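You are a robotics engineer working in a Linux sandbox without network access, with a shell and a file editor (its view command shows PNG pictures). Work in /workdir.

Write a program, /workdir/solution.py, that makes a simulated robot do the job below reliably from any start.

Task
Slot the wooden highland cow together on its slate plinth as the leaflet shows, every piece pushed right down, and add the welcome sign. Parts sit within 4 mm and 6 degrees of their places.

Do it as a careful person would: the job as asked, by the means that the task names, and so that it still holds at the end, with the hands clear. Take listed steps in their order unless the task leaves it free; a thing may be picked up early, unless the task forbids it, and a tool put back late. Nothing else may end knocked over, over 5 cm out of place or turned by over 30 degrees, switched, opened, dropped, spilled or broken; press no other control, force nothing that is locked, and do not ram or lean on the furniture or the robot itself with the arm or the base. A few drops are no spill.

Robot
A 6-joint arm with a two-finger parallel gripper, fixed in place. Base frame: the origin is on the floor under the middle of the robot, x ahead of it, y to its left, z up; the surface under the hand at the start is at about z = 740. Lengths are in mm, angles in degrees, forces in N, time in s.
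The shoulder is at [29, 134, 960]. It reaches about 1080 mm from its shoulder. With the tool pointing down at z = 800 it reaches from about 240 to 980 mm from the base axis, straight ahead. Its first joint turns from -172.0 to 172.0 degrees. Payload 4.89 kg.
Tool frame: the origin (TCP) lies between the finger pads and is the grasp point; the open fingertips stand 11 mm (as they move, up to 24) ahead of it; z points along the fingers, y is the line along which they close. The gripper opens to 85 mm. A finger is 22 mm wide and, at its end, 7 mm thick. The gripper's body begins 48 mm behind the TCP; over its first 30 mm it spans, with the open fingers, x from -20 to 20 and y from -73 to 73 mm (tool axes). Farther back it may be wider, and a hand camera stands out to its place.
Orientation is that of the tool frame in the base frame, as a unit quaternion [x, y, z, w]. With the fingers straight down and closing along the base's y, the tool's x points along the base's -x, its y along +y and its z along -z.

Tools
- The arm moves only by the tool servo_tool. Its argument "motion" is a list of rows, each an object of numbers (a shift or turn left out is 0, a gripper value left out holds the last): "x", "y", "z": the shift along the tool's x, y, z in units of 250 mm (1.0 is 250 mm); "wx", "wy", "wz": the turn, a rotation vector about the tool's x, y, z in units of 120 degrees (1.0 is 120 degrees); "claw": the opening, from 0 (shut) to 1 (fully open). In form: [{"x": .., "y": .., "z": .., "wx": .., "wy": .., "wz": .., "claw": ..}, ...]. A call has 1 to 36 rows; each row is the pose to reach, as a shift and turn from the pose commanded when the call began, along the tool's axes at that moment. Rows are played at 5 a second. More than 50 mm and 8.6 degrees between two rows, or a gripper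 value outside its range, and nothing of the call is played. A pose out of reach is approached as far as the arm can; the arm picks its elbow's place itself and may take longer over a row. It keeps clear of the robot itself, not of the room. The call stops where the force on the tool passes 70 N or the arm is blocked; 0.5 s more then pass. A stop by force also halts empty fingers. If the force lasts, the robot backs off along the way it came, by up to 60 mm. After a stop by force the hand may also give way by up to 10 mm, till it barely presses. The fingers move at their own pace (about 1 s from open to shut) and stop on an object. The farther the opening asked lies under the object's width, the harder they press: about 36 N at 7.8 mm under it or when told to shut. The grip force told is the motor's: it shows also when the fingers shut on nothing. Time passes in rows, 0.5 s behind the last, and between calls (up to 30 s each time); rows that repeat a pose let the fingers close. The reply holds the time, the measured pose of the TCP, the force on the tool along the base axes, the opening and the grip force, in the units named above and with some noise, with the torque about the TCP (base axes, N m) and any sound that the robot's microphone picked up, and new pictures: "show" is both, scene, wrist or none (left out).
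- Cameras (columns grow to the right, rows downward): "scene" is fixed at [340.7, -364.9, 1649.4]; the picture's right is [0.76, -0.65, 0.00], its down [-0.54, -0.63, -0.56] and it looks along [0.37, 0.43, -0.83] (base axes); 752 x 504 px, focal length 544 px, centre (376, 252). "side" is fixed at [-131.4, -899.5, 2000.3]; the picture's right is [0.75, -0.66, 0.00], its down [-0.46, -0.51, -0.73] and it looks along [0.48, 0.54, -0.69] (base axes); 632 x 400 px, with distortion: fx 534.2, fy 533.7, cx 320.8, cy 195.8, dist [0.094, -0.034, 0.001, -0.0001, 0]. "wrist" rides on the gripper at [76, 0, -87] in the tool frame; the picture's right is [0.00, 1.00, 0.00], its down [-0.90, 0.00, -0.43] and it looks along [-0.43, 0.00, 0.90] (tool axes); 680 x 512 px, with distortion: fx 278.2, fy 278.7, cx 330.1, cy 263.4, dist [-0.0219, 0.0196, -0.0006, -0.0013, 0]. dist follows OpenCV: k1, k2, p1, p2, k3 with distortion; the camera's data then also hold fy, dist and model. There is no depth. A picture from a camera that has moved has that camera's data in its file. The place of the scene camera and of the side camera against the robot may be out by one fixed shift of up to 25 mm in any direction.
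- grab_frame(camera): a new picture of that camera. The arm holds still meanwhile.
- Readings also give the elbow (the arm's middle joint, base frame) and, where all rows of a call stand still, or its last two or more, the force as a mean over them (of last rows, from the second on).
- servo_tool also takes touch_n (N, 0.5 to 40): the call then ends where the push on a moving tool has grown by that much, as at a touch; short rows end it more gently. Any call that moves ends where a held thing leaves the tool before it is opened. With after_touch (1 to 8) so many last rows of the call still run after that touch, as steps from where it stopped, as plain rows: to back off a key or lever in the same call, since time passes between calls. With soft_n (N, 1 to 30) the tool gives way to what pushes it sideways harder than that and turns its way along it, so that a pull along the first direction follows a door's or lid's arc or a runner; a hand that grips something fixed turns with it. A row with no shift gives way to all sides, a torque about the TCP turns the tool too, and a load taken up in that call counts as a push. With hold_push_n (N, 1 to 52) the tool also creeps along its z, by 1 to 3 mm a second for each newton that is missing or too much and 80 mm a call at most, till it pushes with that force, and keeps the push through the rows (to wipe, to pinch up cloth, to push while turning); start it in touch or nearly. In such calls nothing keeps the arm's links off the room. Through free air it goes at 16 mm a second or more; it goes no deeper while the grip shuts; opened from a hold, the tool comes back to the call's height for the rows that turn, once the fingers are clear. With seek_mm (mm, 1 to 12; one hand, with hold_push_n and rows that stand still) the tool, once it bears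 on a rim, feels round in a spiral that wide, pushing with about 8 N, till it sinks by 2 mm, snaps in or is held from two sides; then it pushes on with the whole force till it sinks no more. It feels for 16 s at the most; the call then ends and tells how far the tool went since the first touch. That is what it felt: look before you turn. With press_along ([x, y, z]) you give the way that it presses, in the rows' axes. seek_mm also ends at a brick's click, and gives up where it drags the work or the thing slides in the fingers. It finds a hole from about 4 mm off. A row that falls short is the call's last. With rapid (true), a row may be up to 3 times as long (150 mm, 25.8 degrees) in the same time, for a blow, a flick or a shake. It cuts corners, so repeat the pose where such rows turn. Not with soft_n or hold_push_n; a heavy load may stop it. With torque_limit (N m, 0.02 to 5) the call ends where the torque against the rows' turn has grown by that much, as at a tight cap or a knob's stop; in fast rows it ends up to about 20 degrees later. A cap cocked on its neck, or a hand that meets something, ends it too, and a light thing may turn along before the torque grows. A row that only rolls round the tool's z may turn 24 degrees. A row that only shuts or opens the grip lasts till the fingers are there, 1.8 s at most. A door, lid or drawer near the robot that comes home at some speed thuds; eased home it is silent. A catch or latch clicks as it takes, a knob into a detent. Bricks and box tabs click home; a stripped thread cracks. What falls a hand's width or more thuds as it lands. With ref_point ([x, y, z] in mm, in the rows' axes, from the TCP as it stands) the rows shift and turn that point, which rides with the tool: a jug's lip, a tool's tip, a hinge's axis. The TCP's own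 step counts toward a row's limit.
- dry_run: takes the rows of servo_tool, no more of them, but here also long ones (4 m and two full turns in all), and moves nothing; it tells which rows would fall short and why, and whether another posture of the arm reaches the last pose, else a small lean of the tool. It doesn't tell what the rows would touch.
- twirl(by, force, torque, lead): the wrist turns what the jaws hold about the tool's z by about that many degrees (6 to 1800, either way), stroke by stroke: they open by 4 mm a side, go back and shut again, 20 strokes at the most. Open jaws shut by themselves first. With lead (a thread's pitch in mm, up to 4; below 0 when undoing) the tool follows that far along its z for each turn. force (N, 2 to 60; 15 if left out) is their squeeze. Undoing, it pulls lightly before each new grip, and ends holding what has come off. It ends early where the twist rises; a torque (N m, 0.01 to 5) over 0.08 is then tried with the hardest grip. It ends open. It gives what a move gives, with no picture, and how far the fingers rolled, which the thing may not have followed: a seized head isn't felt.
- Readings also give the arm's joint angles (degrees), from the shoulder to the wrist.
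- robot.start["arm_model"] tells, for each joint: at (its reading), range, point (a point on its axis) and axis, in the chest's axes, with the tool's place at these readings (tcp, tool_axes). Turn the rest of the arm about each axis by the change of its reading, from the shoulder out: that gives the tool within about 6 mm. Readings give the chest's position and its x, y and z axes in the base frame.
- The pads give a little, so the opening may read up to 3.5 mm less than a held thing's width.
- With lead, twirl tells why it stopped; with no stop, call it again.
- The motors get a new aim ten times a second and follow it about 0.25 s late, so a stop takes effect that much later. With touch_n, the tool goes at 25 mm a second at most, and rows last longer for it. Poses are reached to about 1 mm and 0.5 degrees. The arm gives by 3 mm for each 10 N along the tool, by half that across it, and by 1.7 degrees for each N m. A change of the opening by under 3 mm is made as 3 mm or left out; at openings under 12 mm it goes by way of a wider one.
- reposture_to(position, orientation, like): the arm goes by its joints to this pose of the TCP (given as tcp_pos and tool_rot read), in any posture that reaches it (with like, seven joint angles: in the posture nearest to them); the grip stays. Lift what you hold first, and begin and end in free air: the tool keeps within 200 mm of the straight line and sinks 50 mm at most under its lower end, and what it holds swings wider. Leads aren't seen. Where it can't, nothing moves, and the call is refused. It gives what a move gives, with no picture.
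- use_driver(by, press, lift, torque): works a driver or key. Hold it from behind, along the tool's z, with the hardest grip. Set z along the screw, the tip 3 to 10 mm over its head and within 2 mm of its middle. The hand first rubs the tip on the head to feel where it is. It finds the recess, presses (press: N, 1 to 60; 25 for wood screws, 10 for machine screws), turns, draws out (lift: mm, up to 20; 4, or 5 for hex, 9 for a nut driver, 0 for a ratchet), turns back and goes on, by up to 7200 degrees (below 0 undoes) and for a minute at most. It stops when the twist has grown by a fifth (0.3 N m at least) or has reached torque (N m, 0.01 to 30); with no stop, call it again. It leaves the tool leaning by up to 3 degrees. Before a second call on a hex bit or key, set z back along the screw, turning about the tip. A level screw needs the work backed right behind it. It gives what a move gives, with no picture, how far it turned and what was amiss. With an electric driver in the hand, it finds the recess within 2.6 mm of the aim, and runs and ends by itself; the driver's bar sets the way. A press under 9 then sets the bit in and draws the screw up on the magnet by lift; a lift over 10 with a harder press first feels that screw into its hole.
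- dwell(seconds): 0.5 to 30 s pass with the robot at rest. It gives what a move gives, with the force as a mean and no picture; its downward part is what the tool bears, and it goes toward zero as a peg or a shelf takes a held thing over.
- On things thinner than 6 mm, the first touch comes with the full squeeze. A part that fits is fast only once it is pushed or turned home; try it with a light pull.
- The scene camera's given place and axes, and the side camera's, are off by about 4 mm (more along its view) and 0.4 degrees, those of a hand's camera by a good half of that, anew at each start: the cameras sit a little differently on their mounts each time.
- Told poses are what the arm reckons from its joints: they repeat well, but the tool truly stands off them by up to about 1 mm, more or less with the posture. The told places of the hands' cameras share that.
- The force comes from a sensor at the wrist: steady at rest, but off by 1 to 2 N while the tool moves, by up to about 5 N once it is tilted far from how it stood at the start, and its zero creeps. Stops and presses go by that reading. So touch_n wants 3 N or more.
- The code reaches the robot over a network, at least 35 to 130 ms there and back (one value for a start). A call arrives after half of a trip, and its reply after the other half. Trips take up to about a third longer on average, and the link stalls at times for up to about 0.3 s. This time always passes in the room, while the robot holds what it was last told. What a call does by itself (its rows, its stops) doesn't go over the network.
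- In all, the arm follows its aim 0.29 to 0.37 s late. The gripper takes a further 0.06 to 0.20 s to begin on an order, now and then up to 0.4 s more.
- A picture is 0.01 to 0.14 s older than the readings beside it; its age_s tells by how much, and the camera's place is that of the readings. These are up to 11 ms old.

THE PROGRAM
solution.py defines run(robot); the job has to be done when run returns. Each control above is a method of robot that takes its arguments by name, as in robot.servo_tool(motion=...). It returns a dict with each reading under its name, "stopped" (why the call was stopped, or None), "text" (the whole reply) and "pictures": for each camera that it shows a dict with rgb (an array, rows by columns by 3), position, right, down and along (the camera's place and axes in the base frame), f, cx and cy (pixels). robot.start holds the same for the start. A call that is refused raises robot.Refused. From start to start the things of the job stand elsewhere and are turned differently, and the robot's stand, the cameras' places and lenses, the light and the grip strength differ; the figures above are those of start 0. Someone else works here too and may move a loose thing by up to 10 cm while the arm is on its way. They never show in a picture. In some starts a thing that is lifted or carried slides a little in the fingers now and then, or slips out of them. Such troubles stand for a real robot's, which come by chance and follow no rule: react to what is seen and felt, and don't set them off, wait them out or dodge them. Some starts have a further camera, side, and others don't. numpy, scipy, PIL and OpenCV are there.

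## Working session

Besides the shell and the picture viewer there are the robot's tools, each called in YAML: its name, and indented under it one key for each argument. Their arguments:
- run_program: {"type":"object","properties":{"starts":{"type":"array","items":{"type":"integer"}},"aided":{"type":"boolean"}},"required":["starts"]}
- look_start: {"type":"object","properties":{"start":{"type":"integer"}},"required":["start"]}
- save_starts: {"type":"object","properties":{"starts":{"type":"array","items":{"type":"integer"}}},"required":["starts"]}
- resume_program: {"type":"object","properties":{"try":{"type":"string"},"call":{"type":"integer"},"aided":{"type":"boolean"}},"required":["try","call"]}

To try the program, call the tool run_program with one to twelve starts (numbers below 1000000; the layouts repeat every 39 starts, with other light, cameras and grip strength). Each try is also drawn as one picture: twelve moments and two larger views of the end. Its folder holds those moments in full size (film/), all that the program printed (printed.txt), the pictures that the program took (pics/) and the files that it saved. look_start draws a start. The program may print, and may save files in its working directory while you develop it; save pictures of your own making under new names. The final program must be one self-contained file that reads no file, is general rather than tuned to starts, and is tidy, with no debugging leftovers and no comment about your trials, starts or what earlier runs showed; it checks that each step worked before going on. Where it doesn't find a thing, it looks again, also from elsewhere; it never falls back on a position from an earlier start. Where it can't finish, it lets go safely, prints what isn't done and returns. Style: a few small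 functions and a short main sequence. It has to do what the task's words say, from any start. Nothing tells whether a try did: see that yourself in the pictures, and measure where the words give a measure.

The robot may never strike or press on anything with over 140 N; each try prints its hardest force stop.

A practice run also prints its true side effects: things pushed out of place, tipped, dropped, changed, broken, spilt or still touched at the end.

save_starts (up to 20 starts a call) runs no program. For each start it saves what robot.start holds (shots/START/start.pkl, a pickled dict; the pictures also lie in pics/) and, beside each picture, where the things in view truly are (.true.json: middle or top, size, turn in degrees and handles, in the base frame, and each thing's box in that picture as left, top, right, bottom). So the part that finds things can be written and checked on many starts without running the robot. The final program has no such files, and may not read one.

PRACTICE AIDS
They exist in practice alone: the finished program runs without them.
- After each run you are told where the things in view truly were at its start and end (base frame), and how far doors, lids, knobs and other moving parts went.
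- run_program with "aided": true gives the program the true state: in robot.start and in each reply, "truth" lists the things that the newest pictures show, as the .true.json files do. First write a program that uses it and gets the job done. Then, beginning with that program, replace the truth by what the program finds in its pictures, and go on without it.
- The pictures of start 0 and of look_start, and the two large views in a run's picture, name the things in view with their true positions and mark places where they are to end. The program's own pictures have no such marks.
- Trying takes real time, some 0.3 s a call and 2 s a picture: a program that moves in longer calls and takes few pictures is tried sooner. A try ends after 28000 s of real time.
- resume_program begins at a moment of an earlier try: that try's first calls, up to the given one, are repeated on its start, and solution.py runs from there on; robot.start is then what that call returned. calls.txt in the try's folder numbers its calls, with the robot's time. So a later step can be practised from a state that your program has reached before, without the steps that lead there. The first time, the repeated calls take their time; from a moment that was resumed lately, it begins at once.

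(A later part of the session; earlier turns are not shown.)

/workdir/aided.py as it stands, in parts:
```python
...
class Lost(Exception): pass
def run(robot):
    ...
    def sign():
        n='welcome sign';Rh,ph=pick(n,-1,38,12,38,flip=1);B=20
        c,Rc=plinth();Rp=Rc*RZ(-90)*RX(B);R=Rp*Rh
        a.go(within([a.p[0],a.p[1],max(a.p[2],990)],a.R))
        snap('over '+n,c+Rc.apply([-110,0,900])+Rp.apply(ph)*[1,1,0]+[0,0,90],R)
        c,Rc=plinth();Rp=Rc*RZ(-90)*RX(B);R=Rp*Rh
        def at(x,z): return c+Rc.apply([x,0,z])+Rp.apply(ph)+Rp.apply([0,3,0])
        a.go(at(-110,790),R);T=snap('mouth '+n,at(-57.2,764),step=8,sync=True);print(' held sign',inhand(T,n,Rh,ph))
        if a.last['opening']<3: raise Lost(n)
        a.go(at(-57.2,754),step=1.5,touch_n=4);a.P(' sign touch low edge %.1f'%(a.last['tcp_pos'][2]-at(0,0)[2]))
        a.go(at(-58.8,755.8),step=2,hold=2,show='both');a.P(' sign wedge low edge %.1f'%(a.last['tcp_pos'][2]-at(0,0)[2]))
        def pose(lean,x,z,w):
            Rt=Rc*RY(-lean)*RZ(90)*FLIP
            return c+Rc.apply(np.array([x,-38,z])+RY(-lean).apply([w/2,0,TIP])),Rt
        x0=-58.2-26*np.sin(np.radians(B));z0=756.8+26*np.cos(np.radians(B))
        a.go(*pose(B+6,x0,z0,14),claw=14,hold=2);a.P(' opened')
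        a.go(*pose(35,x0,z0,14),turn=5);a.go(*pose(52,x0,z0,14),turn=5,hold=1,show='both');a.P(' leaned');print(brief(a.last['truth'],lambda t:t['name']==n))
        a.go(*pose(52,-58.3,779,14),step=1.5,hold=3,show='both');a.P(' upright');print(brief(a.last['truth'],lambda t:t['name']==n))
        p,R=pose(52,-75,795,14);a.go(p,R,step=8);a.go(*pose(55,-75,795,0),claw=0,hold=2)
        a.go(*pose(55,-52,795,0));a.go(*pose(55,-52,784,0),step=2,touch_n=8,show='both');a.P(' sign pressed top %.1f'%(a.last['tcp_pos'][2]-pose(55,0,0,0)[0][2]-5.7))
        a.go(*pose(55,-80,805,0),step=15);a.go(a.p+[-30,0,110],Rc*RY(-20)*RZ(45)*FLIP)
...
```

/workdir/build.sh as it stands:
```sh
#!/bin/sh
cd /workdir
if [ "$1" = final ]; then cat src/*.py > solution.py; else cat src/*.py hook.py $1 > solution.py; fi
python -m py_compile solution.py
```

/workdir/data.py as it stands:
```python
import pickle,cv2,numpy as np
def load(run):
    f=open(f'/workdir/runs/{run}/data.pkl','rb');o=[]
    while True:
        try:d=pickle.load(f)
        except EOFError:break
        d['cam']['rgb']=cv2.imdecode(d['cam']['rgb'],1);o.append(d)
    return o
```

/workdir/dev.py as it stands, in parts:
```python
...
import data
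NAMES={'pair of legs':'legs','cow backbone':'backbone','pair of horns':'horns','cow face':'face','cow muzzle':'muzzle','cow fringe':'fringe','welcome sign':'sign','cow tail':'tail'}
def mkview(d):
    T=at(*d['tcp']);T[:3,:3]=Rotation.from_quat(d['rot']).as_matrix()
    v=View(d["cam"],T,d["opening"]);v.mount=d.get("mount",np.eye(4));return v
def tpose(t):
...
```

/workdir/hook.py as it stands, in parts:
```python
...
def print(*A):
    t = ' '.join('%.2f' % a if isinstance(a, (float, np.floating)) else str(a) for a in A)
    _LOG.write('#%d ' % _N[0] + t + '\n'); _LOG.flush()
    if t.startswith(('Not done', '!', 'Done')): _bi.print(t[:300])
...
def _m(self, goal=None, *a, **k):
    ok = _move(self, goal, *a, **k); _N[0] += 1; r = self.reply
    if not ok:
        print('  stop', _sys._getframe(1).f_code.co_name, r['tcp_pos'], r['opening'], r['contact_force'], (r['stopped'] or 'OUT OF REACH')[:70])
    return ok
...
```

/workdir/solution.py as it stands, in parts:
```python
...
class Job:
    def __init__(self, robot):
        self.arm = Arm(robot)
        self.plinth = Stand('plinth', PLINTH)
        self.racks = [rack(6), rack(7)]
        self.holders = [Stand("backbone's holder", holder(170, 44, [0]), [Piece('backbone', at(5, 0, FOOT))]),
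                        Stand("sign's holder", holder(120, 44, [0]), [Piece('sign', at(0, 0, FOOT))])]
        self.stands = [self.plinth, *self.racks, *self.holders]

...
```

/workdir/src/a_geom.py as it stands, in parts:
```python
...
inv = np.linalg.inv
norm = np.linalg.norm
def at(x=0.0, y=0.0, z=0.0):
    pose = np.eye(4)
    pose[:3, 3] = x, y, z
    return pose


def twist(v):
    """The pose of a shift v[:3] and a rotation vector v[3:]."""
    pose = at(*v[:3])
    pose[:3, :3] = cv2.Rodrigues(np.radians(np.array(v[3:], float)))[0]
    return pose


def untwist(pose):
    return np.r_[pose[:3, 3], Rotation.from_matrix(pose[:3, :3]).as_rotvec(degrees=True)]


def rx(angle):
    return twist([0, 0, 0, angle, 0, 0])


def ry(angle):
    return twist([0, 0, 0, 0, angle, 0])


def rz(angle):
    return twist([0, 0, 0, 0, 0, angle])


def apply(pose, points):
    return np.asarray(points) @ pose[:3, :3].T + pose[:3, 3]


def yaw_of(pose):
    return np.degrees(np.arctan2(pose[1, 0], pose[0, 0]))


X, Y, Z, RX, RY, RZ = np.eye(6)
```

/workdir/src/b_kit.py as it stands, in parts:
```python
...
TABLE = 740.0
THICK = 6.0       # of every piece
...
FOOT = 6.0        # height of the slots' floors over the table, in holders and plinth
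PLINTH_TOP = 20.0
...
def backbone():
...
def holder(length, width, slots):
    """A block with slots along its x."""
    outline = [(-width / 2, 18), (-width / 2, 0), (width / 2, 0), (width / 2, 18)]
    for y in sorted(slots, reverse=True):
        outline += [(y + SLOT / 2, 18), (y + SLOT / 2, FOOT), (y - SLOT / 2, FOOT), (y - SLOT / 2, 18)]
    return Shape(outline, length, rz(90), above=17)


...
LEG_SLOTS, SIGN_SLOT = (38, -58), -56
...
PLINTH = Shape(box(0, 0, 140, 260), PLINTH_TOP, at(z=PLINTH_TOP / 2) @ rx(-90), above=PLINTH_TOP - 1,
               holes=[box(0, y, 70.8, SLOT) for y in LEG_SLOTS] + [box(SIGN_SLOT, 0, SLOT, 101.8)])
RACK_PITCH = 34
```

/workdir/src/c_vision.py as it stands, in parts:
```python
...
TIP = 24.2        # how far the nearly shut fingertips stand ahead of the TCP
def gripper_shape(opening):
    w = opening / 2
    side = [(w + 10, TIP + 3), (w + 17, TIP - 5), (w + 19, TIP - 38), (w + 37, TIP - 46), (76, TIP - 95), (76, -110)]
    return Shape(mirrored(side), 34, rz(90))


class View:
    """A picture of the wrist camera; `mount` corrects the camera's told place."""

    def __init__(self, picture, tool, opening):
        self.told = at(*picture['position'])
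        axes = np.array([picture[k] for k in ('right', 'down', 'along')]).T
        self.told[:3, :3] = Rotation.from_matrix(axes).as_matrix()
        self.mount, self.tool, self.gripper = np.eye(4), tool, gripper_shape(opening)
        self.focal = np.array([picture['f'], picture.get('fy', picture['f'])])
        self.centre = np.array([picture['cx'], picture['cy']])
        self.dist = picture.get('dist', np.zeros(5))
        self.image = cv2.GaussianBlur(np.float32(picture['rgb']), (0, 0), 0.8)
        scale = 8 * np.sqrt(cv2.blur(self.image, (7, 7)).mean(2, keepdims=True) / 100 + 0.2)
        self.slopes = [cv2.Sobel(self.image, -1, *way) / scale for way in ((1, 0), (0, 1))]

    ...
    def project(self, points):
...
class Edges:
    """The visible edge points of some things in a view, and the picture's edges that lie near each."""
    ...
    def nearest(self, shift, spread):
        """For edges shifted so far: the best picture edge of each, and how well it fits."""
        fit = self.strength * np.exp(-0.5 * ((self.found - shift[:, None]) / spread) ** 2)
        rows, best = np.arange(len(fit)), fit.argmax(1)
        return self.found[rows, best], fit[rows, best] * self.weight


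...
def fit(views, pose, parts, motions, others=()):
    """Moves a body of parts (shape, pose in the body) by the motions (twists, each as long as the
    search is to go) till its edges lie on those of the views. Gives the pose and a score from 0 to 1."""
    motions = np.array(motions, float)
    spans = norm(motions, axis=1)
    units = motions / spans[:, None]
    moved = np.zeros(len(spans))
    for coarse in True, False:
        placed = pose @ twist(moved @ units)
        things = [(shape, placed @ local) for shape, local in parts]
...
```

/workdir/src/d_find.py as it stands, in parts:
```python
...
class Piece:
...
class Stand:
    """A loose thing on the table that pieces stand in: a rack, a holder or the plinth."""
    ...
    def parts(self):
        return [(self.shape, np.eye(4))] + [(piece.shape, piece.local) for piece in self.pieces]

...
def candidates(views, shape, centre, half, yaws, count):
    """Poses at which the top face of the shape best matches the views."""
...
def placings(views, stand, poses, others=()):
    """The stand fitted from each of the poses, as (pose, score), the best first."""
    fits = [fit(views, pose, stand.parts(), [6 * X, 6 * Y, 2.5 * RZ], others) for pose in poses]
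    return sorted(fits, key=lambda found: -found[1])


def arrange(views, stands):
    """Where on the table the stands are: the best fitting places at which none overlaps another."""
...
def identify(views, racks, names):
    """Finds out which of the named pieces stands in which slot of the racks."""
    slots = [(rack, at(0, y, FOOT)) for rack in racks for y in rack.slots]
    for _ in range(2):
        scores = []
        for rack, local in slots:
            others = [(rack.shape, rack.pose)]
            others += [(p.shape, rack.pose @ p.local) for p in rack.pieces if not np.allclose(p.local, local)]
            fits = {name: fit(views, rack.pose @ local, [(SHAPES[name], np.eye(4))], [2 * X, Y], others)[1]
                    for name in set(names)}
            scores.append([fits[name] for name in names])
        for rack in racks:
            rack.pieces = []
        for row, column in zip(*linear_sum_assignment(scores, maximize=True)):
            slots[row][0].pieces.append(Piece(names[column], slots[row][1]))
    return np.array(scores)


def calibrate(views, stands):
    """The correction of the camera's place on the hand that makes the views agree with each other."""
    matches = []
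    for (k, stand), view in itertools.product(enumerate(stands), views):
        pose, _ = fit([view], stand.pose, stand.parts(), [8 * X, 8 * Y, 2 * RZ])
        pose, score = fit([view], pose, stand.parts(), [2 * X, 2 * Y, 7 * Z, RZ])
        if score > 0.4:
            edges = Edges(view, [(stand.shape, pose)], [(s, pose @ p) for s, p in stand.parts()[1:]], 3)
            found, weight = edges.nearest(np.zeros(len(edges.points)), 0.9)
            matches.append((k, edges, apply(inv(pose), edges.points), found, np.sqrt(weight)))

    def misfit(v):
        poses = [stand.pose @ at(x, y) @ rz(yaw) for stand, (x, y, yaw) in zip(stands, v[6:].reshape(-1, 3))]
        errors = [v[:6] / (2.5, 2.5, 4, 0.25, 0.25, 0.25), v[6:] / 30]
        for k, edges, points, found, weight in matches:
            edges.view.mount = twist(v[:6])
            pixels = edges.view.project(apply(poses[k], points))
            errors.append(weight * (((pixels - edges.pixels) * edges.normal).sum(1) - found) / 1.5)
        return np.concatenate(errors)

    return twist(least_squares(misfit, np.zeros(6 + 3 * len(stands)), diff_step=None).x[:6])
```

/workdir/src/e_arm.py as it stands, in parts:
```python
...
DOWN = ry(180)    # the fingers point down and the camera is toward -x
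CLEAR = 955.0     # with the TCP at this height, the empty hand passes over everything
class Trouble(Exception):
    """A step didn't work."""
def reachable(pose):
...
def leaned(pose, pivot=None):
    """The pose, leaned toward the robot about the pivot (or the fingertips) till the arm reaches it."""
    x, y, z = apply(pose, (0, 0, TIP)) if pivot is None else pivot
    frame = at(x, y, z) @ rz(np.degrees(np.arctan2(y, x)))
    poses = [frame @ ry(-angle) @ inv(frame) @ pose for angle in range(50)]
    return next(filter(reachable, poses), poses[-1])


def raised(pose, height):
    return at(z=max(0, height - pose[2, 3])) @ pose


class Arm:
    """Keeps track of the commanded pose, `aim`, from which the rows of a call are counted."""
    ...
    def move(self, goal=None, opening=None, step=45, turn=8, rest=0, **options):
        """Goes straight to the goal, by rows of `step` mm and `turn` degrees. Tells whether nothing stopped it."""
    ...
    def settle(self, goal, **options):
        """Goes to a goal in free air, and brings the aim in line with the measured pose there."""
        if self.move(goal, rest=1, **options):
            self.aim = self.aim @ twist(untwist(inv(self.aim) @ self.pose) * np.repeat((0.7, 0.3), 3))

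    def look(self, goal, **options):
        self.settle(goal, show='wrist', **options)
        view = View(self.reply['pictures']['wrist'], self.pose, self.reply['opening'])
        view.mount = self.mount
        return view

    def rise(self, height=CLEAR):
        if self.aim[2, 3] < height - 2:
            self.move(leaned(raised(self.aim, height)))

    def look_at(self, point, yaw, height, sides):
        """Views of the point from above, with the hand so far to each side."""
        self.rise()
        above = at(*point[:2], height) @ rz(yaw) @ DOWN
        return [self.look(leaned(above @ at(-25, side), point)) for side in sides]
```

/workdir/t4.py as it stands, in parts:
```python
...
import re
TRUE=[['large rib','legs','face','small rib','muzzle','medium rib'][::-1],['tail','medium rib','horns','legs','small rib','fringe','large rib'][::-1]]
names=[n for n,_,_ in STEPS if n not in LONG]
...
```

```bash
cd /workdir && python - <<'E'
s=open('src/c_vision.py').read()
s=s.replace("def __init__(self, picture, tool, opening):","def __init__(self, picture, tool, opening, mount):")
s=s.replace("= np.eye(4), tool, gripper_shape(opening)","= mount, tool, gripper_shape(opening)")
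open('src/c_vision.py','w').write(s)
s=open('src/e_arm.py').read()
s=s.replace("""        view = View(self.reply['pictures']['wrist'], self.pose, self.reply['opening'])
        view.mount = self.mount
        return view
""","""        return View(self.reply['pictures']['wrist'], self.pose, self.reply['opening'], self.mount)
""")
s=s.replace("""    def look_at(self, point, yaw, height, sides):
        \"\"\"Views of the point from above, with the hand so far to each side.\"\"\"
        self.rise()
""","""    def look_at(self, point, yaw, sides, height=CLEAR):
        \"\"\"Views of the point from above, with the hand so far to each side.\"\"\"
        self.rise(height - 10)
""")
s+='''
    def lower(self, goal, push=4):
        """Goes down to the goal by touch, with a light push where it sticks. Gives the way that is left."""
        while not self.move(goal, step=3, touch_n=8) and self.pose[2, 3] > goal[2, 3] + 1.5:
            stuck = self.pose[2, 3]
            self.move(at(z=-push) @ self.aim, step=2, rest=2)
            if self.pose[2, 3] > stuck - push / 2:
                break
        return self.pose[2, 3] - goal[2, 3]
'''
open('src/e_arm.py','w').write(s)
s=open('src/d_find.py').read()
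i=s.index('def calibrate')
s=s[:i]+'''def calibrate(views, plinth, mount):
    """Corrects the camera's place on the hand, so that the views of the bare plinth agree with each other."""
    matches = []
    for view in views:
        pose, _ = fit([view], plinth.pose, plinth.parts(), [8 * X, 8 * Y, 2 * RZ])
        pose, score = fit([view], pose, plinth.parts(), [2 * X, 2 * Y, 7 * Z, RZ])
        if score > 0.4:
            edges = Edges(view, [(plinth.shape, pose)], [], 3)
            found, weight = edges.nearest(np.zeros(len(edges.points)), 0.9)
            matches.append((edges, apply(inv(pose), edges.points), found, np.sqrt(weight)))
    if len(matches) < len(views) - 1:
        return False

    def misfit(v):
        mount[:] = twist(v[:6])
        errors = [v / (2.5, 2.5, 4, 0.25, 0.25, 0.25, 30, 30, 30)]
        for edges, points, found, weight in matches:
            pixels = edges.view.project(apply(plinth.pose @ at(*v[6:8]) @ rz(v[8]), points))
            errors.append(weight * (((pixels - edges.pixels) * edges.normal).sum(1) - found) / 1.5)
        return np.concatenate(errors)

    best = least_squares(misfit, np.zeros(9)).x
    mount[:], plinth.pose = twist(best[:6]), plinth.pose @ at(*best[6:8]) @ rz(best[8])
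    return True
'''
s=s.replace("\n    return np.array(scores)\n","\n")
s=s.replace("(shape, pose in the body)","(shape, pose in the body)")
open('src/d_find.py','w').write(s)
s=open('dev.py').read()
s=s.replace('v=View(d["cam"],T,d["opening"]);v.mount=d.get("mount",np.eye(4));return v','return View(d["cam"],T,d["opening"],d.get("mount",np.eye(4)))')
open('dev.py','w').write(s)
E
cat > src/f_job.py <<'E'


# ---------------------------------------------------------------- the job

def rack(count):
    slots = RACK_PITCH * (np.arange(count) - (count - 1) / 2)
    return Stand('rack', holder(100, RACK_PITCH * count - 2, slots), slots=slots)


def across(y, z):
    return at(0, y - 10, z)


# In the leaflet's order: the piece, its seat on the plinth, the height of the rim of its slot.
STEPS = [('legs', at(0, y, FOOT), PLINTH_TOP) for y in LEG_SLOTS] + [
    ('backbone', across(0, 60) @ rz(90), 95),
    ('large rib', across(12, 49), 125), ('large rib', across(-12, 49), 125),
    ('medium rib', across(36, 53), 125), ('medium rib', across(-36, 53), 125),
    ('small rib', across(60, 58), 125), ('small rib', across(-60, 58), 125),
    ('horns', across(83, 93), 135), ('face', across(104, 80), 135),
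    ('muzzle', across(146, 70), 107), ('fringe', across(125, 106), 135),
    ('sign', at(SIGN_SLOT, 0, FOOT) @ rz(-90), PLINTH_TOP), ('tail', across(-84, 66), 125)]
# Where the fingertips hold a piece (x, z), and how low over the table they fit in between its neighbours.
GRIPS = {'legs': (0, 64, 0), 'backbone': (0, 40, 0), 'large rib': (0, 72, 126.5), 'medium rib': (0, 64, 126.5),
         'small rib': (0, 54, 126.5), 'horns': (0, 36, 136.5), 'face': (0, 50, 144), 'muzzle': (-17, 22, 102),
         'fringe': (0, 29, 142), 'sign': (38, 25, 0), 'tail': (0, 45, 126.5)}
LONG = 'backbone', 'sign'     # these have holders of their own, and go along the plinth
AROUND = (0, 0), (0, 1.5), (0, -1.5), (3.5, 0), (-3.5, 0), (0, 3.5), (0, -3.5), (7, 0), (-7, 0)


def about(point, turn):
    return at(*point) @ turn @ inv(at(*point))


def plan_grip(piece, rest, mouth):
    """The tool's pose on the piece, and how far its holder is to be tipped, to stay in reach at both ends."""
    x, z, _ = GRIPS[piece.name]
    for angle in sorted(range(-35, 36), key=abs):
        turn, tip = (rz(180), angle) if piece.name in LONG else (ry(angle), 0)
        hand = at(x, 0, z) @ turn @ DOWN @ at(z=-TIP)
        tipped = rest @ about((0, -15 * np.sign(tip), -FOOT), rx(tip))
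        if reachable(tipped @ at(z=40) @ hand) and reachable(mouth @ hand):
            return hand, tip, tipped
    raise Trouble(f'the {piece.name} is out of reach')


class Job:
    def __init__(self, robot):
        self.arm = Arm(robot)
        self.plinth = Stand('plinth', PLINTH)
        self.racks = [rack(6), rack(7)]
        self.holders = [Stand("backbone's holder", holder(170, 44, [0]), [Piece('backbone', at(5, 0, FOOT))]),
                        Stand("sign's holder", holder(120, 44, [0]), [Piece('sign', at(0, 0, FOOT))])]
        self.stands = [self.plinth, *self.racks, *self.holders]

    def things(self, but=None):
        return [thing for stand in self.stands if stand is not but for thing in stand.things(but)]

    def skyline(self):
        return max(pose[2, 3] + shape.points[:, 2].max() for shape, pose in self.things())

    # ------------------------------------------------------------ looking

    def sweep(self, x, yaw):
        self.arm.rise(1020)
        return [self.arm.look(leaned(at(x, y, 1020) @ rz(yaw) @ DOWN)) for y in np.linspace(-450, 420, 6)]

    def find_plinth(self, views):
        plinth = self.plinth
        (plinth.pose, score), = arrange(views, [plinth])
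        if score > 0.4:
            near = [self.arm.look(leaned(plinth.pose @ at(z=z) @ rz(yaw) @ DOWN))
                    for z, yaw in ((280, 90), (170, 90), (170, 0), (170, -90), (280, 0))]
            if calibrate(near, plinth, self.arm.mount):
                print('plinth', plinth.pose[:2, 3], yaw_of(plinth.pose), 'mount', untwist(self.arm.mount))
                return
        plinth.pose = None

    def survey(self):
        """Finds the stands, and which piece is where."""
        views = []
        for x, yaw in (830, 90), (900, 0), (740, 45):
            views += self.sweep(x, yaw)
            if self.plinth.pose is None:
                self.find_plinth(views)
            found = arrange(views, self.stands[1:])
            if self.plinth.pose is not None and min(score for _, score in found) > 0.3:
                break
        else:
            raise Trouble('the kit was not found')
        for stand, (pose, _), way in zip(self.stands[1:], found, (X, X, None, -Y)):
            stand.pose = pose if way is None or pose[:3, 0] @ way[:3] > 0 else pose @ rz(180)
        views = [view for stand in self.racks for view in self.follow(stand, sides=(-130, 0, 130), height=980)]
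        identify(views, self.racks, [name for name, _, _ in STEPS if name not in LONG])
        print([[p.name for p in r.pieces] for r in self.racks])

    def follow(self, stand, point=(0, 0, 20), turn=0, sides=(-70, 70), height=CLEAR):
        """Looks at a point of the stand, and measures anew where it is, even if it has been moved."""
        for _ in range(4):
            known, yaw = stand.pose, yaw_of(stand.pose)
            views = self.arm.look_at(apply(known, point), yaw + turn, sides, height)
            others = self.things(but=stand)
            pose, score = placings(views, stand, [known], others)[0]
            nearby = candidates(views, stand.shape, known[:2, 3], (250, 250), yaw + np.arange(-44, 45, 2.0), 5)
            rivals = placings(views, stand, nearby, others)
            print(' follow', stand.name, untwist(inv(known) @ pose)[[0, 1, 5]], score, [round(s, 2) for p, s in rivals if norm(p[:3, 3] - pose[:3, 3]) > 5])
            if rivals and rivals[0][1] > score + 0.05:
                pose, score = rivals[0]
            if score < 0.25:
                sides, height = (-150, 0, 150), 1040
                continue
            stand.pose = pose
            if norm(pose[:3, 3] - known[:3, 3]) < 20:
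                return views
            print('! moved', stand.name)
        raise Trouble(f'the {stand.name} was not found')

    def stays(self, stand, view):
        pose, score = placings([view], stand, [stand.pose], self.things(but=stand))[0]
        print(' stays', stand.name, untwist(inv(stand.pose) @ pose)[[0, 1, 5]], score)
        return score > 0.22 and norm(pose[:3, 3] - stand.pose[:3, 3]) < 4

    def measure(self, stand, piece):
        """Where in its slot the piece stands, and how it leans."""
        x, z, _ = GRIPS[piece.name]
        views = self.follow(stand, apply(piece.local, (x, 0, z)), 180 * (piece.name in LONG))
        upright = at(*piece.local[:3, 3])
        fits = [fit(views, stand.pose @ upright @ at(x), [(piece.shape, np.eye(4))], [6 * X, 6 * RX], self.things(piece))
                for x in (0, -10, 10, -20, 20)]
        pose, score = max(fits, key=lambda found: found[1] + 0.03 * (found is fits[0]))
        print(' measure', piece.name, untwist(inv(stand.pose @ upright) @ pose)[[0, 3]], np.array([f[1] for f in fits]))
        if score < 0.2:
            raise Trouble(f'the {piece.name} is not in its slot')
        piece.local = inv(stand.pose) @ pose
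        return pose

    # ------------------------------------------------------------ handling

    def check_hold(self, piece):
        if not self.arm.holds:
            raise Trouble(f'the {piece.name} is not in the hand')

    def pick(self, stand, piece, mouth):
        """Takes the piece out of its stand. Gives the tool's pose in the piece's frame."""
        arm, (x, z, _) = self.arm, GRIPS[piece.name]
        depth = piece.shape.high[2] - z
        for _ in range(3):
            rest = self.measure(stand, piece)
            hand, tip, tipped = plan_grip(piece, rest, mouth)
            astride = rest @ about((x, 0, z + depth / 2), rx(tip)) @ hand
            hover = leaned(astride @ at(z=-depth - 12) if tip else at(z=depth + 12) @ astride)
            arm.move(leaned(raised(hover, self.skyline() + TIP + 15)), opening=16 + depth * abs(np.tan(np.radians(tip))))
            if self.stays(stand, arm.look(hover, step=30)):
                break
        else:
            raise Trouble(f'the {stand.name} does not stay in its place')
        if not arm.move(astride, step=5, rest=1, touch_n=6):
            arm.move(hover, step=10)
            raise Trouble(f'the fingers did not get round the {piece.name}')
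        if tip:
            arm.move(tipped @ hand, opening=12, step=3)
        arm.move(opening=0, rest=5)
        print('grip', piece.name, 'tip', tip, 'tilt', np.degrees(np.arcsin(hand[0, 2])), arm.reply['opening'])
        self.check_hold(piece)
        stand.pieces.remove(piece)
        arm.move(tipped @ at(z=25) @ hand, step=6)
        self.check_hold(piece)
        return hand

    def carry(self, piece, hand, pose):
        """Takes the held piece high over a pose on the plinth, and sees that the plinth is in its place."""
        arm, plinth = self.arm, self.plinth
        for _ in range(3):
            over = leaned(raised(plinth.pose @ pose, self.skyline() + 15) @ hand)
            arm.rise(over[2, 3])
            self.check_hold(piece)
            view = arm.look(over)
            self.check_hold(piece)
            if self.stays(plinth, view):
                return
            self.follow(plinth, turn=yaw_of(over @ DOWN) - yaw_of(plinth.pose), height=over[2, 3] + 20)

    def insert(self, piece, hand, seat, clearance):
        """Lowers the held piece into the slot, trying round about where it meets a rim."""
        centre, stops = np.zeros(2), []
        for shift in AROUND:
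            left = self.try_slot(piece, hand, seat @ at(*(centre + shift)), clearance)
            print(' insert', piece.name, centre + shift, left, self.arm.reply['contact_force'])
            if left < 4:
                return
            if stops and left < min(stops) - 6:
                centre = centre + shift
            stops.append(left)
        # A piece that has slid down in the fingers is home early, and deeper than anywhere round about.
        if self.try_slot(piece, hand, seat @ at(*centre), clearance) > min(16, max(stops) - 8):
            raise Trouble(f'the {piece.name} does not go into its slot')

    def try_slot(self, piece, hand, seat, clearance):
        arm, mouth = self.arm, seat @ at(z=clearance) @ hand
        if arm.aim[2, 3] < mouth[2, 3] - 1:
            arm.move(raised(arm.aim, mouth[2, 3]), step=10)
        arm.settle(mouth, step=15)
        left = arm.lower(seat @ hand)
        self.check_hold(piece)
        return left

    def press(self, piece, seat):
        """Pushes the piece down with the shut fingers, and feels that its top is at the right height."""
        arm, x = self.arm, seat[1, 3] + 10
        top = np.interp(0, *piece.shape.outline[piece.shape.outline[:, 1] > 30][::-1].T[:, :1]) if False else None
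        height = {'horns': 56.5, 'backbone': 65}.get(piece.name, piece.shape.high[2])
        point = self.plinth.pose @ seat @ at(0, 5 * (piece.name == 'muzzle'), height)
        lift = max(25, arm.aim[2, 3] + 8 - TIP - point[2, 3])
        above = leaned(point @ at(z=lift) @ rz(180 * (piece.name in LONG)) @ DOWN @ at(z=-TIP))
        arm.move(raised(arm.aim, above[2, 3]), step=10)
        arm.move(above, opening=0, rest=2)
        goal = at(z=-lift) @ above
        arm.lower(goal)
        # Beyond the legs, a firm push would tip the backbone.
        arm.move(at(z=-6 if abs(x) < 50 else -1) @ arm.aim, step=3, rest=2)
        high = arm.pose[2, 3] - goal[2, 3]
        print(' press', piece.name, high, arm.reply['contact_force'])
        arm.move(above, step=15)
        if high > 2.5:
            raise Trouble(f'the {piece.name} does not go right down')

    def slot_in(self, piece, hand, seat, rim):
        arm, (_, z, lowest) = self.arm, GRIPS[piece.name]
        short = max(0, lowest + 11 * abs(hand[0, 2]) - seat[2, 3] - z)
        self.carry(piece, hand, seat)
        self.insert(piece, hand, self.plinth.pose @ seat @ at(z=short), rim + 18 - seat[2, 3] - short)
        arm.move(opening=12.5, rest=3)
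        if piece.name == 'legs':
            arm.move(at(z=40) @ arm.aim, step=15)
        else:
            self.press(piece, seat)

    def slot_sign(self, piece, hand):
        """The ribs overhang the sign's slot: wedges the leaning sign in it, and tips it upright with one finger."""
        arm, plinth = self.arm, self.plinth

        def edge_at(x, z):
            return at(x, 0, z) @ rz(-90) @ rx(20) @ at(y=THICK / 2)

        def finger_at(x, z, lean, opening):
            return plinth.pose @ at(x, -38, z) @ ry(-lean) @ at(opening / 2, 0, TIP) @ rz(90) @ DOWN

        self.carry(piece, hand, edge_at(-110, 50))
        arm.move(plinth.pose @ edge_at(-110, 50) @ hand)
        arm.settle(plinth.pose @ edge_at(-65, 34) @ hand, step=10)
        felt = not arm.move(plinth.pose @ edge_at(-65, 14) @ hand, step=1.5, touch_n=4)
        self.check_hold(piece)
        slid = (arm.pose @ inv(edge_at(-65, PLINTH_TOP) @ hand))[2, 3] - TABLE
        print(' sign slid', slid, felt)
        hand = at(z=slid / np.cos(np.radians(20))) @ hand
        arm.move(at(z=4) @ arm.aim, step=4)
        arm.settle(plinth.pose @ edge_at(-57.2, 24) @ hand, step=4)
        arm.move(plinth.pose @ edge_at(-57.2, 14) @ hand, step=1.5, touch_n=4)
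        print(' sign touch', apply(inv(plinth.pose) @ arm.pose @ inv(hand), (0, -3, 0)), arm.reply['contact_force'])
        arm.move(plinth.pose @ edge_at(-59.3, 15.8) @ hand, step=2, rest=2)
        print(' sign wedge', apply(inv(plinth.pose) @ arm.pose @ inv(hand), (0, -3, 0)), arm.reply['contact_force'])
        self.check_hold(piece)
        arm.move(finger_at(-67.1, 41.2, 26, 14), opening=14, rest=2)
        for lean in 35, 52:
            arm.move(finger_at(-67.1, 41.2, lean, 14), turn=5, rest=1)
        arm.move(finger_at(-58.3, 39, 52, 14), step=1.5, rest=3)
        arm.move(finger_at(-75, 55, 52, 14), step=8)
        arm.move(finger_at(-75, 55, 55, 0), opening=0, rest=2)
        arm.move(finger_at(-52, 55, 55, 0))
        felt = not arm.move(finger_at(-52, 44, 55, 0), step=2, touch_n=8)
        high = arm.pose[2, 3] - finger_at(-52, 47.7, 55, 0)[2, 3]
        print(' sign press', high, felt)
        arm.move(finger_at(-80, 65, 55, 0), step=15)
        arm.move(finger_at(-110, 185, 20, 0) @ rz(45))
        if not felt or high > 2.5:
            raise Trouble('the sign is not in its slot')

    def check_seat(self, piece):
        plinth = self.plinth
        pose = plinth.pose @ piece.local
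        views = self.arm.look_at(pose[:3, 3] - (60 * (piece.name == 'sign'), 0, 0), yaw_of(plinth.pose), (-60, 60), 965)
        found, score = fit(views, pose, [(piece.shape, np.eye(4))], [3 * X, 3 * Y, 8 * Z], self.things(piece))
        print(' seat', piece.name, untwist(inv(pose) @ found)[:3], score)

    def add(self, name, seat, rim):
        """One step of the leaflet."""
        goal = self.plinth.pose @ seat
        stand, piece = min(((stand, piece) for stand in self.stands[1:] for piece in stand.pieces if piece.name == name),
                           key=lambda pair: norm((pair[0].pose @ pair[1].local - goal)[:3, 3]))
        for _ in range(3):
            try:
                hand = self.pick(stand, piece, raised(goal, TABLE + rim + 20))
                if name == 'sign':
                    self.slot_sign(piece, hand)
                else:
                    self.slot_in(piece, hand, seat, rim)
                piece.local = seat
                self.plinth.pieces.append(piece)
                self.check_seat(piece)
                return
            except Trouble as trouble:
                print('!', trouble, self.arm.pose[:3, 3])
                if self.arm.holds:
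                    raise
                spot = self.arm.pose[:3, 3]
                self.arm.look_at((*spot[:2], 760), 0, (-120, 0, 120), 990)
                self.arm.look_at((*spot[:2], 760), 60, (-80, 80), 990)
                if piece not in stand.pieces:
                    stand.pieces.append(piece)
        raise Trouble(f'the {name} is lost')


def run(robot):
    job = Job(robot)
    done = 0
    try:
        job.survey()
        for step in STEPS:
            job.add(*step)
            done += 1
        print('Done')
    except Trouble as trouble:
        print(f'Not done, as {trouble}:', ', '.join(name for name, _, _ in STEPS[done:]))
    job.arm.rise(1020)
E
sed -i '/if False else None/d' src/f_job.py; ./build.sh
```

```text
(no output)
```

run_program:
  starts: [32,3]
  aided: true

```text
start 32: the program ran to its end; ended at 368 s after 172 calls; force stops 0; side effects: cow rib is still touched; picture: runs/016_start32/film.png
truly, at the start (base frame, mm): large rib middle [838.0, 344.0, 794.0], turned -26.0 degrees; pair of legs middle [823.0, 313.0, 790.0], turned -26.0 degrees; cow face middle [808.0, 283.0, 780.0], turned -26.0 degrees; small rib middle [793.0, 252.0, 783.0], turned -26.0 degrees; cow muzzle middle [778.0, 222.0, 767.0], turned -26.0 degrees; medium rib middle [763.0, 191.0, 789.0], turned -26.0 degrees; cow tail middle [763.0, -274.0, 778.0], turned -1.0 degrees; medium rib middle [762.0, -308.0, 789.0], turned -1.0 degrees; pair of horns middle [762.0, -342.0, 783.0], turned -1.0 degrees; pair of legs middle [761.0, -376.0, 790.0], turned -1.0 degrees; small rib middle [760.0, -410.0, 783.0], turned -1.0 degrees; cow fringe middle [759.0, -444.0, 769.0], turned -1.0 degrees; large rib middle [758.0, -478.0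, 794.0], turned -1.0 degrees; cow backbone middle [988.0, 312.0, 783.0], turned -98.0 degrees; welcome sign middle [996.0, -357.0, 765.0], turned -93.0 degrees; slotted holder middle [801.0, 267.0, 749.0], turned -116.0 degrees
truly, at the end (base frame, mm): large rib middle [890.0, -46.0, 857.0], turned 0.0 degrees; pair of legs middle [890.0, -10.0, 791.0], turned 0.0 degrees; cow face middle [806.0, 279.0, 780.0], turned -26.0 degrees; small rib middle [889.0, -1.0, 972.0], turned 0.0 degrees; cow muzzle middle [777.0, 218.0, 767.0], turned -26.0 degrees; medium rib middle [890.0, -23.0, 854.0], turned 0.0 degrees; cow tail middle [763.0, -274.0, 778.0], turned -1.0 degrees; medium rib middle [890.0, -94.0, 859.0], turned 0.0 degrees; pair of horns middle [762.0, -342.0, 783.0], turned -1.0 degrees; pair of legs middle [890.0, -107.0, 804.0], turned 0.0 degrees; small rib middle [760.0, -410.0, 783.0], turned -1.0 degrees; cow fringe middle [759.0, -444.0, 769.0], turned -1.0 degrees; large rib middle [890.0, -70.0, 859.0], turned 0.0 degrees; cow backbone middle [890.0, -28.0, 856.0], turned -90.0 degrees; welcome sign middle [996.0, -357.0, 765.0], turned -93.0 degrees; slate plinth middle [890.0, -50.0, 750.0], turned -90.0 degrees
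! the small rib does not go right down [887.   -1.3 921.4]
Not done, as the small rib does not go right down: small rib, small rib, horns, face, muzzle, fringe, sign, tail

start 3: the program ran to its end; ended at 419 s after 194 calls; force stops 0; side effects: none; picture: runs/016_start3/film.png
truly, at the start (base frame, mm): large rib middle [710.0, 374.0, 794.0], turned -8.0 degrees; pair of legs middle [705.0, 341.0, 790.0], turned -8.0 degrees; cow face middle [700.0, 307.0, 780.0], turned -8.0 degrees; small rib middle [696.0, 273.0, 783.0], turned -8.0 degrees; cow muzzle middle [691.0, 240.0, 767.0], turned -8.0 degrees; medium rib middle [686.0, 206.0, 789.0], turned -8.0 degrees; cow tail middle [695.0, -227.0, 778.0], turned 9.0 degrees; medium rib middle [701.0, -261.0, 789.0], turned 9.0 degrees; pair of horns middle [706.0, -294.0, 783.0], turned 9.0 degrees; pair of legs middle [711.0, -328.0, 790.0], turned 9.0 degrees; small rib middle [716.0, -362.0, 783.0], turned 9.0 degrees; cow fringe middle [721.0, -395.0, 769.0], turned 9.0 degrees; large rib middle [726.0, -429.0, 794.0], turned 9.0 degrees; cow backbone middle [820.0, 375.0, 783.0], turned -81.0 degrees; welcome sign middle [862.0, -270.0, 765.0], turned -113.0 degrees; slotted holder middle [711.0, -328.0, 749.0], turned -81.0 degrees
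truly, at the end (base frame, mm): large rib middle [790.0, -6.0, 846.0], turned 0.0 degrees; pair of legs middle [790.0, 36.0, 804.0], turned 0.0 degrees; cow face middle [700.0, 308.0, 780.0], turned -8.0 degrees; small rib middle [790.0, 42.0, 850.0], turned 0.0 degrees; cow muzzle middle [691.0, 241.0, 767.0], turned -8.0 degrees; medium rib middle [790.0, 18.0, 848.0], turned 0.0 degrees; cow tail middle [695.0, -227.0, 778.0], turned 9.0 degrees; medium rib middle [790.0, -53.0, 839.0], turned 0.0 degrees; pair of horns middle [706.0, -294.0, 783.0], turned 9.0 degrees; pair of legs middle [790.0, -60.0, 791.0], turned 0.0 degrees; small rib middle [716.0, -362.0, 783.0], turned 9.0 degrees; large rib middle [790.0, -30.0, 843.0], turned 0.0 degrees; cow backbone middle [790.0, 13.0, 849.0], turned -90.0 degrees; welcome sign middle [862.0, -270.0, 765.0], turned -113.0 degrees; slotted holder middle [698.0, 291.0, 749.0], turned -98.0 degrees; grooved holder middle [826.0, 340.0, 749.0], turned -81.0 degrees
! the small rib does not go right down [789.9  51.  920.8]
! the small rib is not in the hand [680.9 268.2 823.9]
! the small rib is not in its slot [714.3 337.7 954.6]
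Not done, as the small rib is lost: small rib, small rib, horns, face, muzzle, fringe, sign, tail
```

```bash
cd /workdir && cut -c1-150 runs/016_start3/log.txt | head -70; echo; grep -E "insert|press|plinth \[|stop" runs/016_start32/log.txt | cut -c1-130| head -40
```

```text
#11 plinth [790.38   1.01] 0.15 mount [ 0.88  1.06  0.74 -0.43  0.01 -0.01]
#14  follow rack [-0.57  0.51  0.04] 0.46 [np.float64(0.4), np.float64(0.39), np.float64(0.33), np.float64(0.29)]
#17  follow rack [-0.61  0.31  0.04] 0.45 [np.float64(0.38), np.float64(0.37), np.float64(0.32), np.float64(0.3)]
#17 [['medium rib', 'muzzle', 'small rib', 'face', 'legs', 'large rib'], ['large rib', 'fringe', 'small rib', 'legs', 'horns', 'medium rib', 'tail']]
#19  follow rack [ 0.25 -0.08  0.03] 0.56 [np.float64(0.24), np.float64(0.24), np.float64(0.24), np.float64(0.19)]
#19  measure legs [ 0.23 -0.12] [0.42 0.23 0.19 0.23 0.14]
#21  stays rack [ 0.11  0.17 -0.02] 0.53
#23 grip legs tip 0 tilt 0.00 6.10
#26  stays plinth [-0.02 -0.01 -0.06] 0.69
#28  insert legs [0. 0.] 0.40 [0.2, -0.2, 0.5]
#33  seat legs [-0.07  1.32 -0.7 ] 0.47
#35  follow rack [0.27 0.09 0.04] 0.54 [np.float64(0.24), np.float64(0.24), np.float64(0.21), np.float64(0.19)]
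#35  measure legs [ 0.15 -0.05] [0.39 0.3  0.19 0.22 0.12]
#37  stays rack [ 0.13  0.18 -0.03] 0.50
#39 grip legs tip 0 tilt 0.00 6.10
#42  stays plinth [-0.04  0.21 -0.05] 0.57
#44  insert legs [0. 0.] 0.40 [-0.4, 0.0, 1.6]
#49  seat legs [-0.43  0.96 -0.16] 0.45
#51  follow backbone's holder [ 0.47  0.37 -0.04] 0.51 [np.float64(0.3), np.float64(0.26), np.float64(0.18), np.float64(0.15)]
#51  measure backbone [-0.01  0.14] [0.44 0.24 0.23 0.29 0.32]
#53  stays backbone's holder [-0.22 -0.23  0.13] 0.64
#55 grip backbone tip 0 tilt -0.00 6.10
#58  stays plinth [-0.15  0.32 -0.03] 0.57
#60  insert backbone [0. 0.] 0.40 [-0.5, -0.1, -0.4]
#65  press backbone -0.70 [-1.8, 0.1, 9.7]
#69  seat backbone [ 0.04 -0.41  0.68] 0.49
#71  follow rack [-0.22  0.68  0.04] 0.56 [np.float64(0.27), np.float64(0.24), np.float64(0.24), np.float64(0.22)]
#71  measure large rib [-0.07 -0.09] [0.48 0.38 0.47 0.16 0.15]
#73  stays rack [ 0.12  0.16 -0.01] 0.58
#75 grip large rib tip 0 tilt 0.00 6.10
#78  stays plinth [0.57 0.21 0.07] 0.50
#80  insert large rib [0. 0.] 0.00 [-0.4, 0.0, -0.5]
#85  press large rib -0.90 [-0.2, 0.0, 9.4]
#89  seat large rib [0.07 0.47 0.87] 0.48
#91  follow rack [-0.44 -0.06 -0.01] 0.55 [np.float64(0.23), np.float64(0.21), np.float64(0.21), np.float64(0.2)]
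#91  measure large rib [-0.14  0.09] [0.47 0.34 0.44 0.16 0.15]
#93  stays rack [0.45 0.55 0.09] 0.55
#95 grip large rib tip 0 tilt 0.00 6.10
#98  stays plinth [0.04 0.37 0.02] 0.51
#100  insert large rib [0. 0.] -0.60 [-0.3, 0.4, -0.2]
#105  press large rib -0.90 [0.3, 0.0, 10.9]
#109  seat large rib [0.1  0.34 0.39] 0.54
#111  follow rack [-0.27  0.36 -0.06] 0.63 [np.float64(0.32), np.float64(0.3), np.float64(0.25), np.float64(0.23)]
#111  measure medium rib [0.05 0.13] [0.42 0.24 0.4  0.18 0.15]
#113  stays rack [0.06 0.42 0.05] 0.63
#115 grip medium rib tip 0 tilt 0.00 6.10
#118  stays plinth [ 0.03  0.17 -0.02] 0.48
#120  insert medium rib [0. 0.] 0.10 [-0.2, -0.1, 0.6]
#125  press medium rib -0.80 [0.0, 0.2, 8.4]
#129  seat medium rib [0.93 0.45 0.17] 0.49
#131  follow rack [ 0.46 -0.17  0.04] 0.60 [np.float64(0.3), np.float64(0.29), np.float64(0.26), np.float64(0.25)]
#131  measure medium rib [ 0.03 -0.  ] [0.4  0.25 0.37 0.18 0.15]
#133  stays rack [ 0.05 -0.09 -0.11] 0.56
#135 grip medium rib tip 0 tilt 0.00 6.10
#138  stays plinth [ 0.16  0.26 -0.09] 0.49
#140  insert medium rib [0. 0.] 0.10 [-0.7, 0.1, 0.0]
#145  press medium rib -0.90 [-0.2, -0.1, 10.1]
#149  seat medium rib [-0.04  0.12  0.39] 0.54
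#151  follow rack [0.15 0.23 0.04] 0.69 [np.float64(0.44), np.float64(0.4), np.float64(0.34), np.float64(0.32)]
#151  measure small rib [-0.06 -0.01] [0.42 0.36 0.39 0.21 0.16]
#153  stays rack [0.26 0.05 0.01] 0.70
#155 grip small rib tip 0 tilt 0.00 6.10
#158  stays plinth [ 0.19 -0.11 -0.27] 0.48
#160  insert small rib [0. 0.] 0.20 [0.3, 0.2, 0.3]
#164   stop lower [790.6, 51.0, 915.2] 0.00 [-0.2, 0.6, 1.3] stopped in row 6: the force on the tool changed by as much as was aske
#166  press small rib 18.70 [-0.4, 1.1, 10.2]
#167 ! the small rib does not go right down [789.9  51.  920.8]
#175  follow rack [-0.21 -0.06  0.  ] 0.65 [np.float64(0.46), np.float64(0.41), np.float64(0.36), np.float64(0.36)]
#175  measure small rib [-13.81   6.81] [0.18 0.22 0.16 0.17 0.1 ]
#177  stays rack [ 0.37  0.02 -0.  ] 0.66

#12 plinth [887.66 -51.39] 0.40 mount [-0.26 -2.32 -4.1  -0.31  0.1   0.02]
#27  stays plinth [ 0.55 -0.55 -0.1 ] 0.68
#29  insert legs [0. 0.] 0.90 [-0.4, 0.2, 0.2]
#43  stays plinth [-0.56  0.29  0.04] 0.59
#45   stop lower [888.0, -108.8, 846.5] 6.00 [-0.4, 0.4, 0.8] stopped in row 10: the force on the tool changed by as much as was a
#47  insert legs [0. 0.] 0.50 [-0.4, 0.1, 0.0]
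#62  stays plinth [-0.04 -0.23  0.05] 0.51
#64  insert backbone [0. 0.] 0.70 [0.7, -0.3, 0.3]
#69  press backbone -0.90 [-0.4, 0.2, 9.2]
#82  stays plinth [-0.12 -0.18 -0.  ] 0.50
#84  insert large rib [0. 0.] 0.20 [-0.2, -0.2, 0.0]
#89  press large rib -0.80 [-0.6, -0.1, 8.8]
#102  stays plinth [-0.35 -0.14  0.08] 0.49
#104  insert large rib [0. 0.] -0.40 [-0.1, -0.2, -0.4]
#109  press large rib -0.90 [-0.5, -0.2, 8.2]
#122  stays plinth [ 0.03 -0.19  0.12] 0.49
#124  insert medium rib [0. 0.] 0.00 [-0.6, -0.1, -0.2]
#129  press medium rib -1.10 [-0.5, -0.3, 8.7]
#142  stays plinth [-0.56  0.01  0.22] 0.50
#144  insert medium rib [0. 0.] 0.50 [-0.9, -0.3, -0.3]
#149  press medium rib -0.90 [-0.7, 0.0, 7.8]
#162  stays plinth [ 0.68 -0.05  0.44] 0.47
#164  insert small rib [0. 0.] 0.10 [-0.4, -0.4, -0.1]
#168   stop lower [887.6, -1.8, 911.2] 6.00 [-0.1, 0.1, 0.0] stopped in row 7: the force on the tool changed by as much as was ask
#170  press small rib 14.30 [-1.0, 0.6, 6.7]
```

```bash
cd /workdir && sed -n 155,170p runs/016_start3/calls.txt | cut -c1-250; ls runs/016_start3/film; python - <<'E'
from dev import *
D=data.load('016_start3')
for d in D:
    if d['call']>128 and d['call']<175: print(d['call'],d['tag'],[(t['name'][:9],t['centre'],t['tilt']) for t in d['truth'] if abs(t['centre'][1])<90 and ('small' in t['name'] or 'legs' in t['name'] or 'back' in t['name'])])
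E
```

```text
155 343.4 s servo_tool
156 345.1 s servo_tool
157 346.5 s servo_tool
158 348.7 s servo_tool
159 350.1 s servo_tool
160 355.7 s servo_tool
161 357.4 s servo_tool
162 359.0 s servo_tool
163 360.5 s servo_tool
164 362.3 s servo_tool
165 363.8 s servo_tool
166 365.2 s servo_tool
167 366.2 s servo_tool
168 367.3 s servo_tool
169 368.9 s servo_tool
170 370.5 s servo_tool
00_0s.png
01_23s.png
02_51s.png
03_78s.png
04_102s.png
05_126s.png
06_157s.png
07_191s.png
08_240s.png
09_301s.png
10_356s.png
11_419s.png
129 look_at check_seat add [('pair of l', [790.0, 38.0, 790.0], 0), ('pair of l', [790.0, -58.0, 790.0], 0), ('cow backb', [790.0, 21.0, 837.0], 0)]
130 look_at follow measure pick add [('pair of l', [790.0, 38.0, 790.0], 0), ('pair of l', [790.0, -58.0, 790.0], 0), ('cow backb', [790.0, 21.0, 837.0], 0)]
131 look_at follow measure pick add [('pair of l', [790.0, 38.0, 790.0], 0), ('pair of l', [790.0, -58.0, 790.0], 0), ('cow backb', [790.0, 21.0, 837.0], 0)]
133 pick add [('pair of l', [790.0, 38.0, 790.0], 0), ('pair of l', [790.0, -58.0, 790.0], 0), ('cow backb', [790.0, 21.0, 837.0], 0)]
138 carry slot_in add [('pair of l', [790.0, 38.0, 790.0], 0), ('pair of l', [790.0, -58.0, 790.0], 0), ('cow backb', [790.0, 21.0, 837.0], 0)]
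148 look_at check_seat add [('pair of l', [790.0, 38.0, 790.0], 0), ('pair of l', [790.0, -58.0, 790.0], 0), ('cow backb', [790.0, 21.0, 837.0], 0)]
149 look_at check_seat add [('pair of l', [790.0, 38.0, 790.0], 0), ('pair of l', [790.0, -58.0, 790.0], 0), ('cow backb', [790.0, 21.0, 837.0], 0)]
150 look_at follow measure pick add [('pair of l', [790.0, 38.0, 790.0], 0), ('pair of l', [790.0, -58.0, 790.0], 0), ('cow backb', [790.0, 21.0, 837.0], 0)]
151 look_at follow measure pick add [('pair of l', [790.0, 38.0, 790.0], 0), ('pair of l', [790.0, -58.0, 790.0], 0), ('cow backb', [790.0, 21.0, 837.0], 0)]
153 pick add [('pair of l', [790.0, 38.0, 790.0], 0), ('pair of l', [790.0, -58.0, 790.0], 0), ('cow backb', [790.0, 21.0, 837.0], 0)]
158 carry slot_in add [('pair of l', [790.0, 38.0, 790.0], 0), ('small rib', [790.0, 50.0, 938.0], 0), ('pair of l', [790.0, -58.0, 790.0], 0), ('cow backb', [790.0, 21.0, 837.0], 0)]
169 look_at add [('pair of l', [790.0, 36.0, 804.0], 7), ('small rib', [790.0, 42.0, 850.0], 7), ('pair of l', [790.0, -60.0, 791.0], 4), ('cow backb', [790.0, 13.0, 849.0], 7)]
170 look_at add [('pair of l', [790.0, 36.0, 804.0], 7), ('small rib', [790.0, 42.0, 850.0], 7), ('pair of l', [790.0, -60.0, 791.0], 4), ('cow backb', [790.0, 13.0, 849.0], 7)]
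171 look_at add [('pair of l', [790.0, 36.0, 804.0], 7), ('small rib', [790.0, 42.0, 850.0], 7), ('pair of l', [790.0, -60.0, 791.0], 4), ('cow backb', [790.0, 13.0, 849.0], 7)]
172 look_at add [('pair of l', [790.0, 36.0, 804.0], 7), ('small rib', [790.0, 42.0, 850.0], 7), ('pair of l', [790.0, -60.0, 791.0], 4), ('cow backb', [790.0, 13.0, 849.0], 7)]
173 look_at add [('pair of l', [790.0, 36.0, 804.0], 7), ('small rib', [790.0, 42.0, 850.0], 7), ('pair of l', [790.0, -60.0, 791.0], 4), ('cow backb', [790.0, 13.0, 849.0], 7)]
174 look_at follow measure pick add [('pair of l', [790.0, 36.0, 804.0], 7), ('small rib', [790.0, 42.0, 850.0], 7), ('pair of l', [790.0, -60.0, 791.0], 4), ('cow backb', [790.0, 13.0, 849.0], 7)]
```

```bash
cd /workdir && cat > x.py <<'E'

def run(robot):
    arm=Arm(robot)
    def rep(tag):
        r=arm.reply;print('!',tag,r['tcp_pos'],r['opening'],r['contact_force'],[(t['name'][:9],t['centre'],t['tilt']) for t in r['truth'] if abs(t['centre'][1])<90 and ('small' in t['name'] or 'back' in t['name'])])
    arm.move(show='both');rep('start')
    arm.move(opening=12.5,rest=3,show='both');rep('open')
    for k in range(4):
        arm.move(at(z=8)@arm.aim,step=10,show='both');rep('up')
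E
./build.sh x.py
```

```text
(no output)
```

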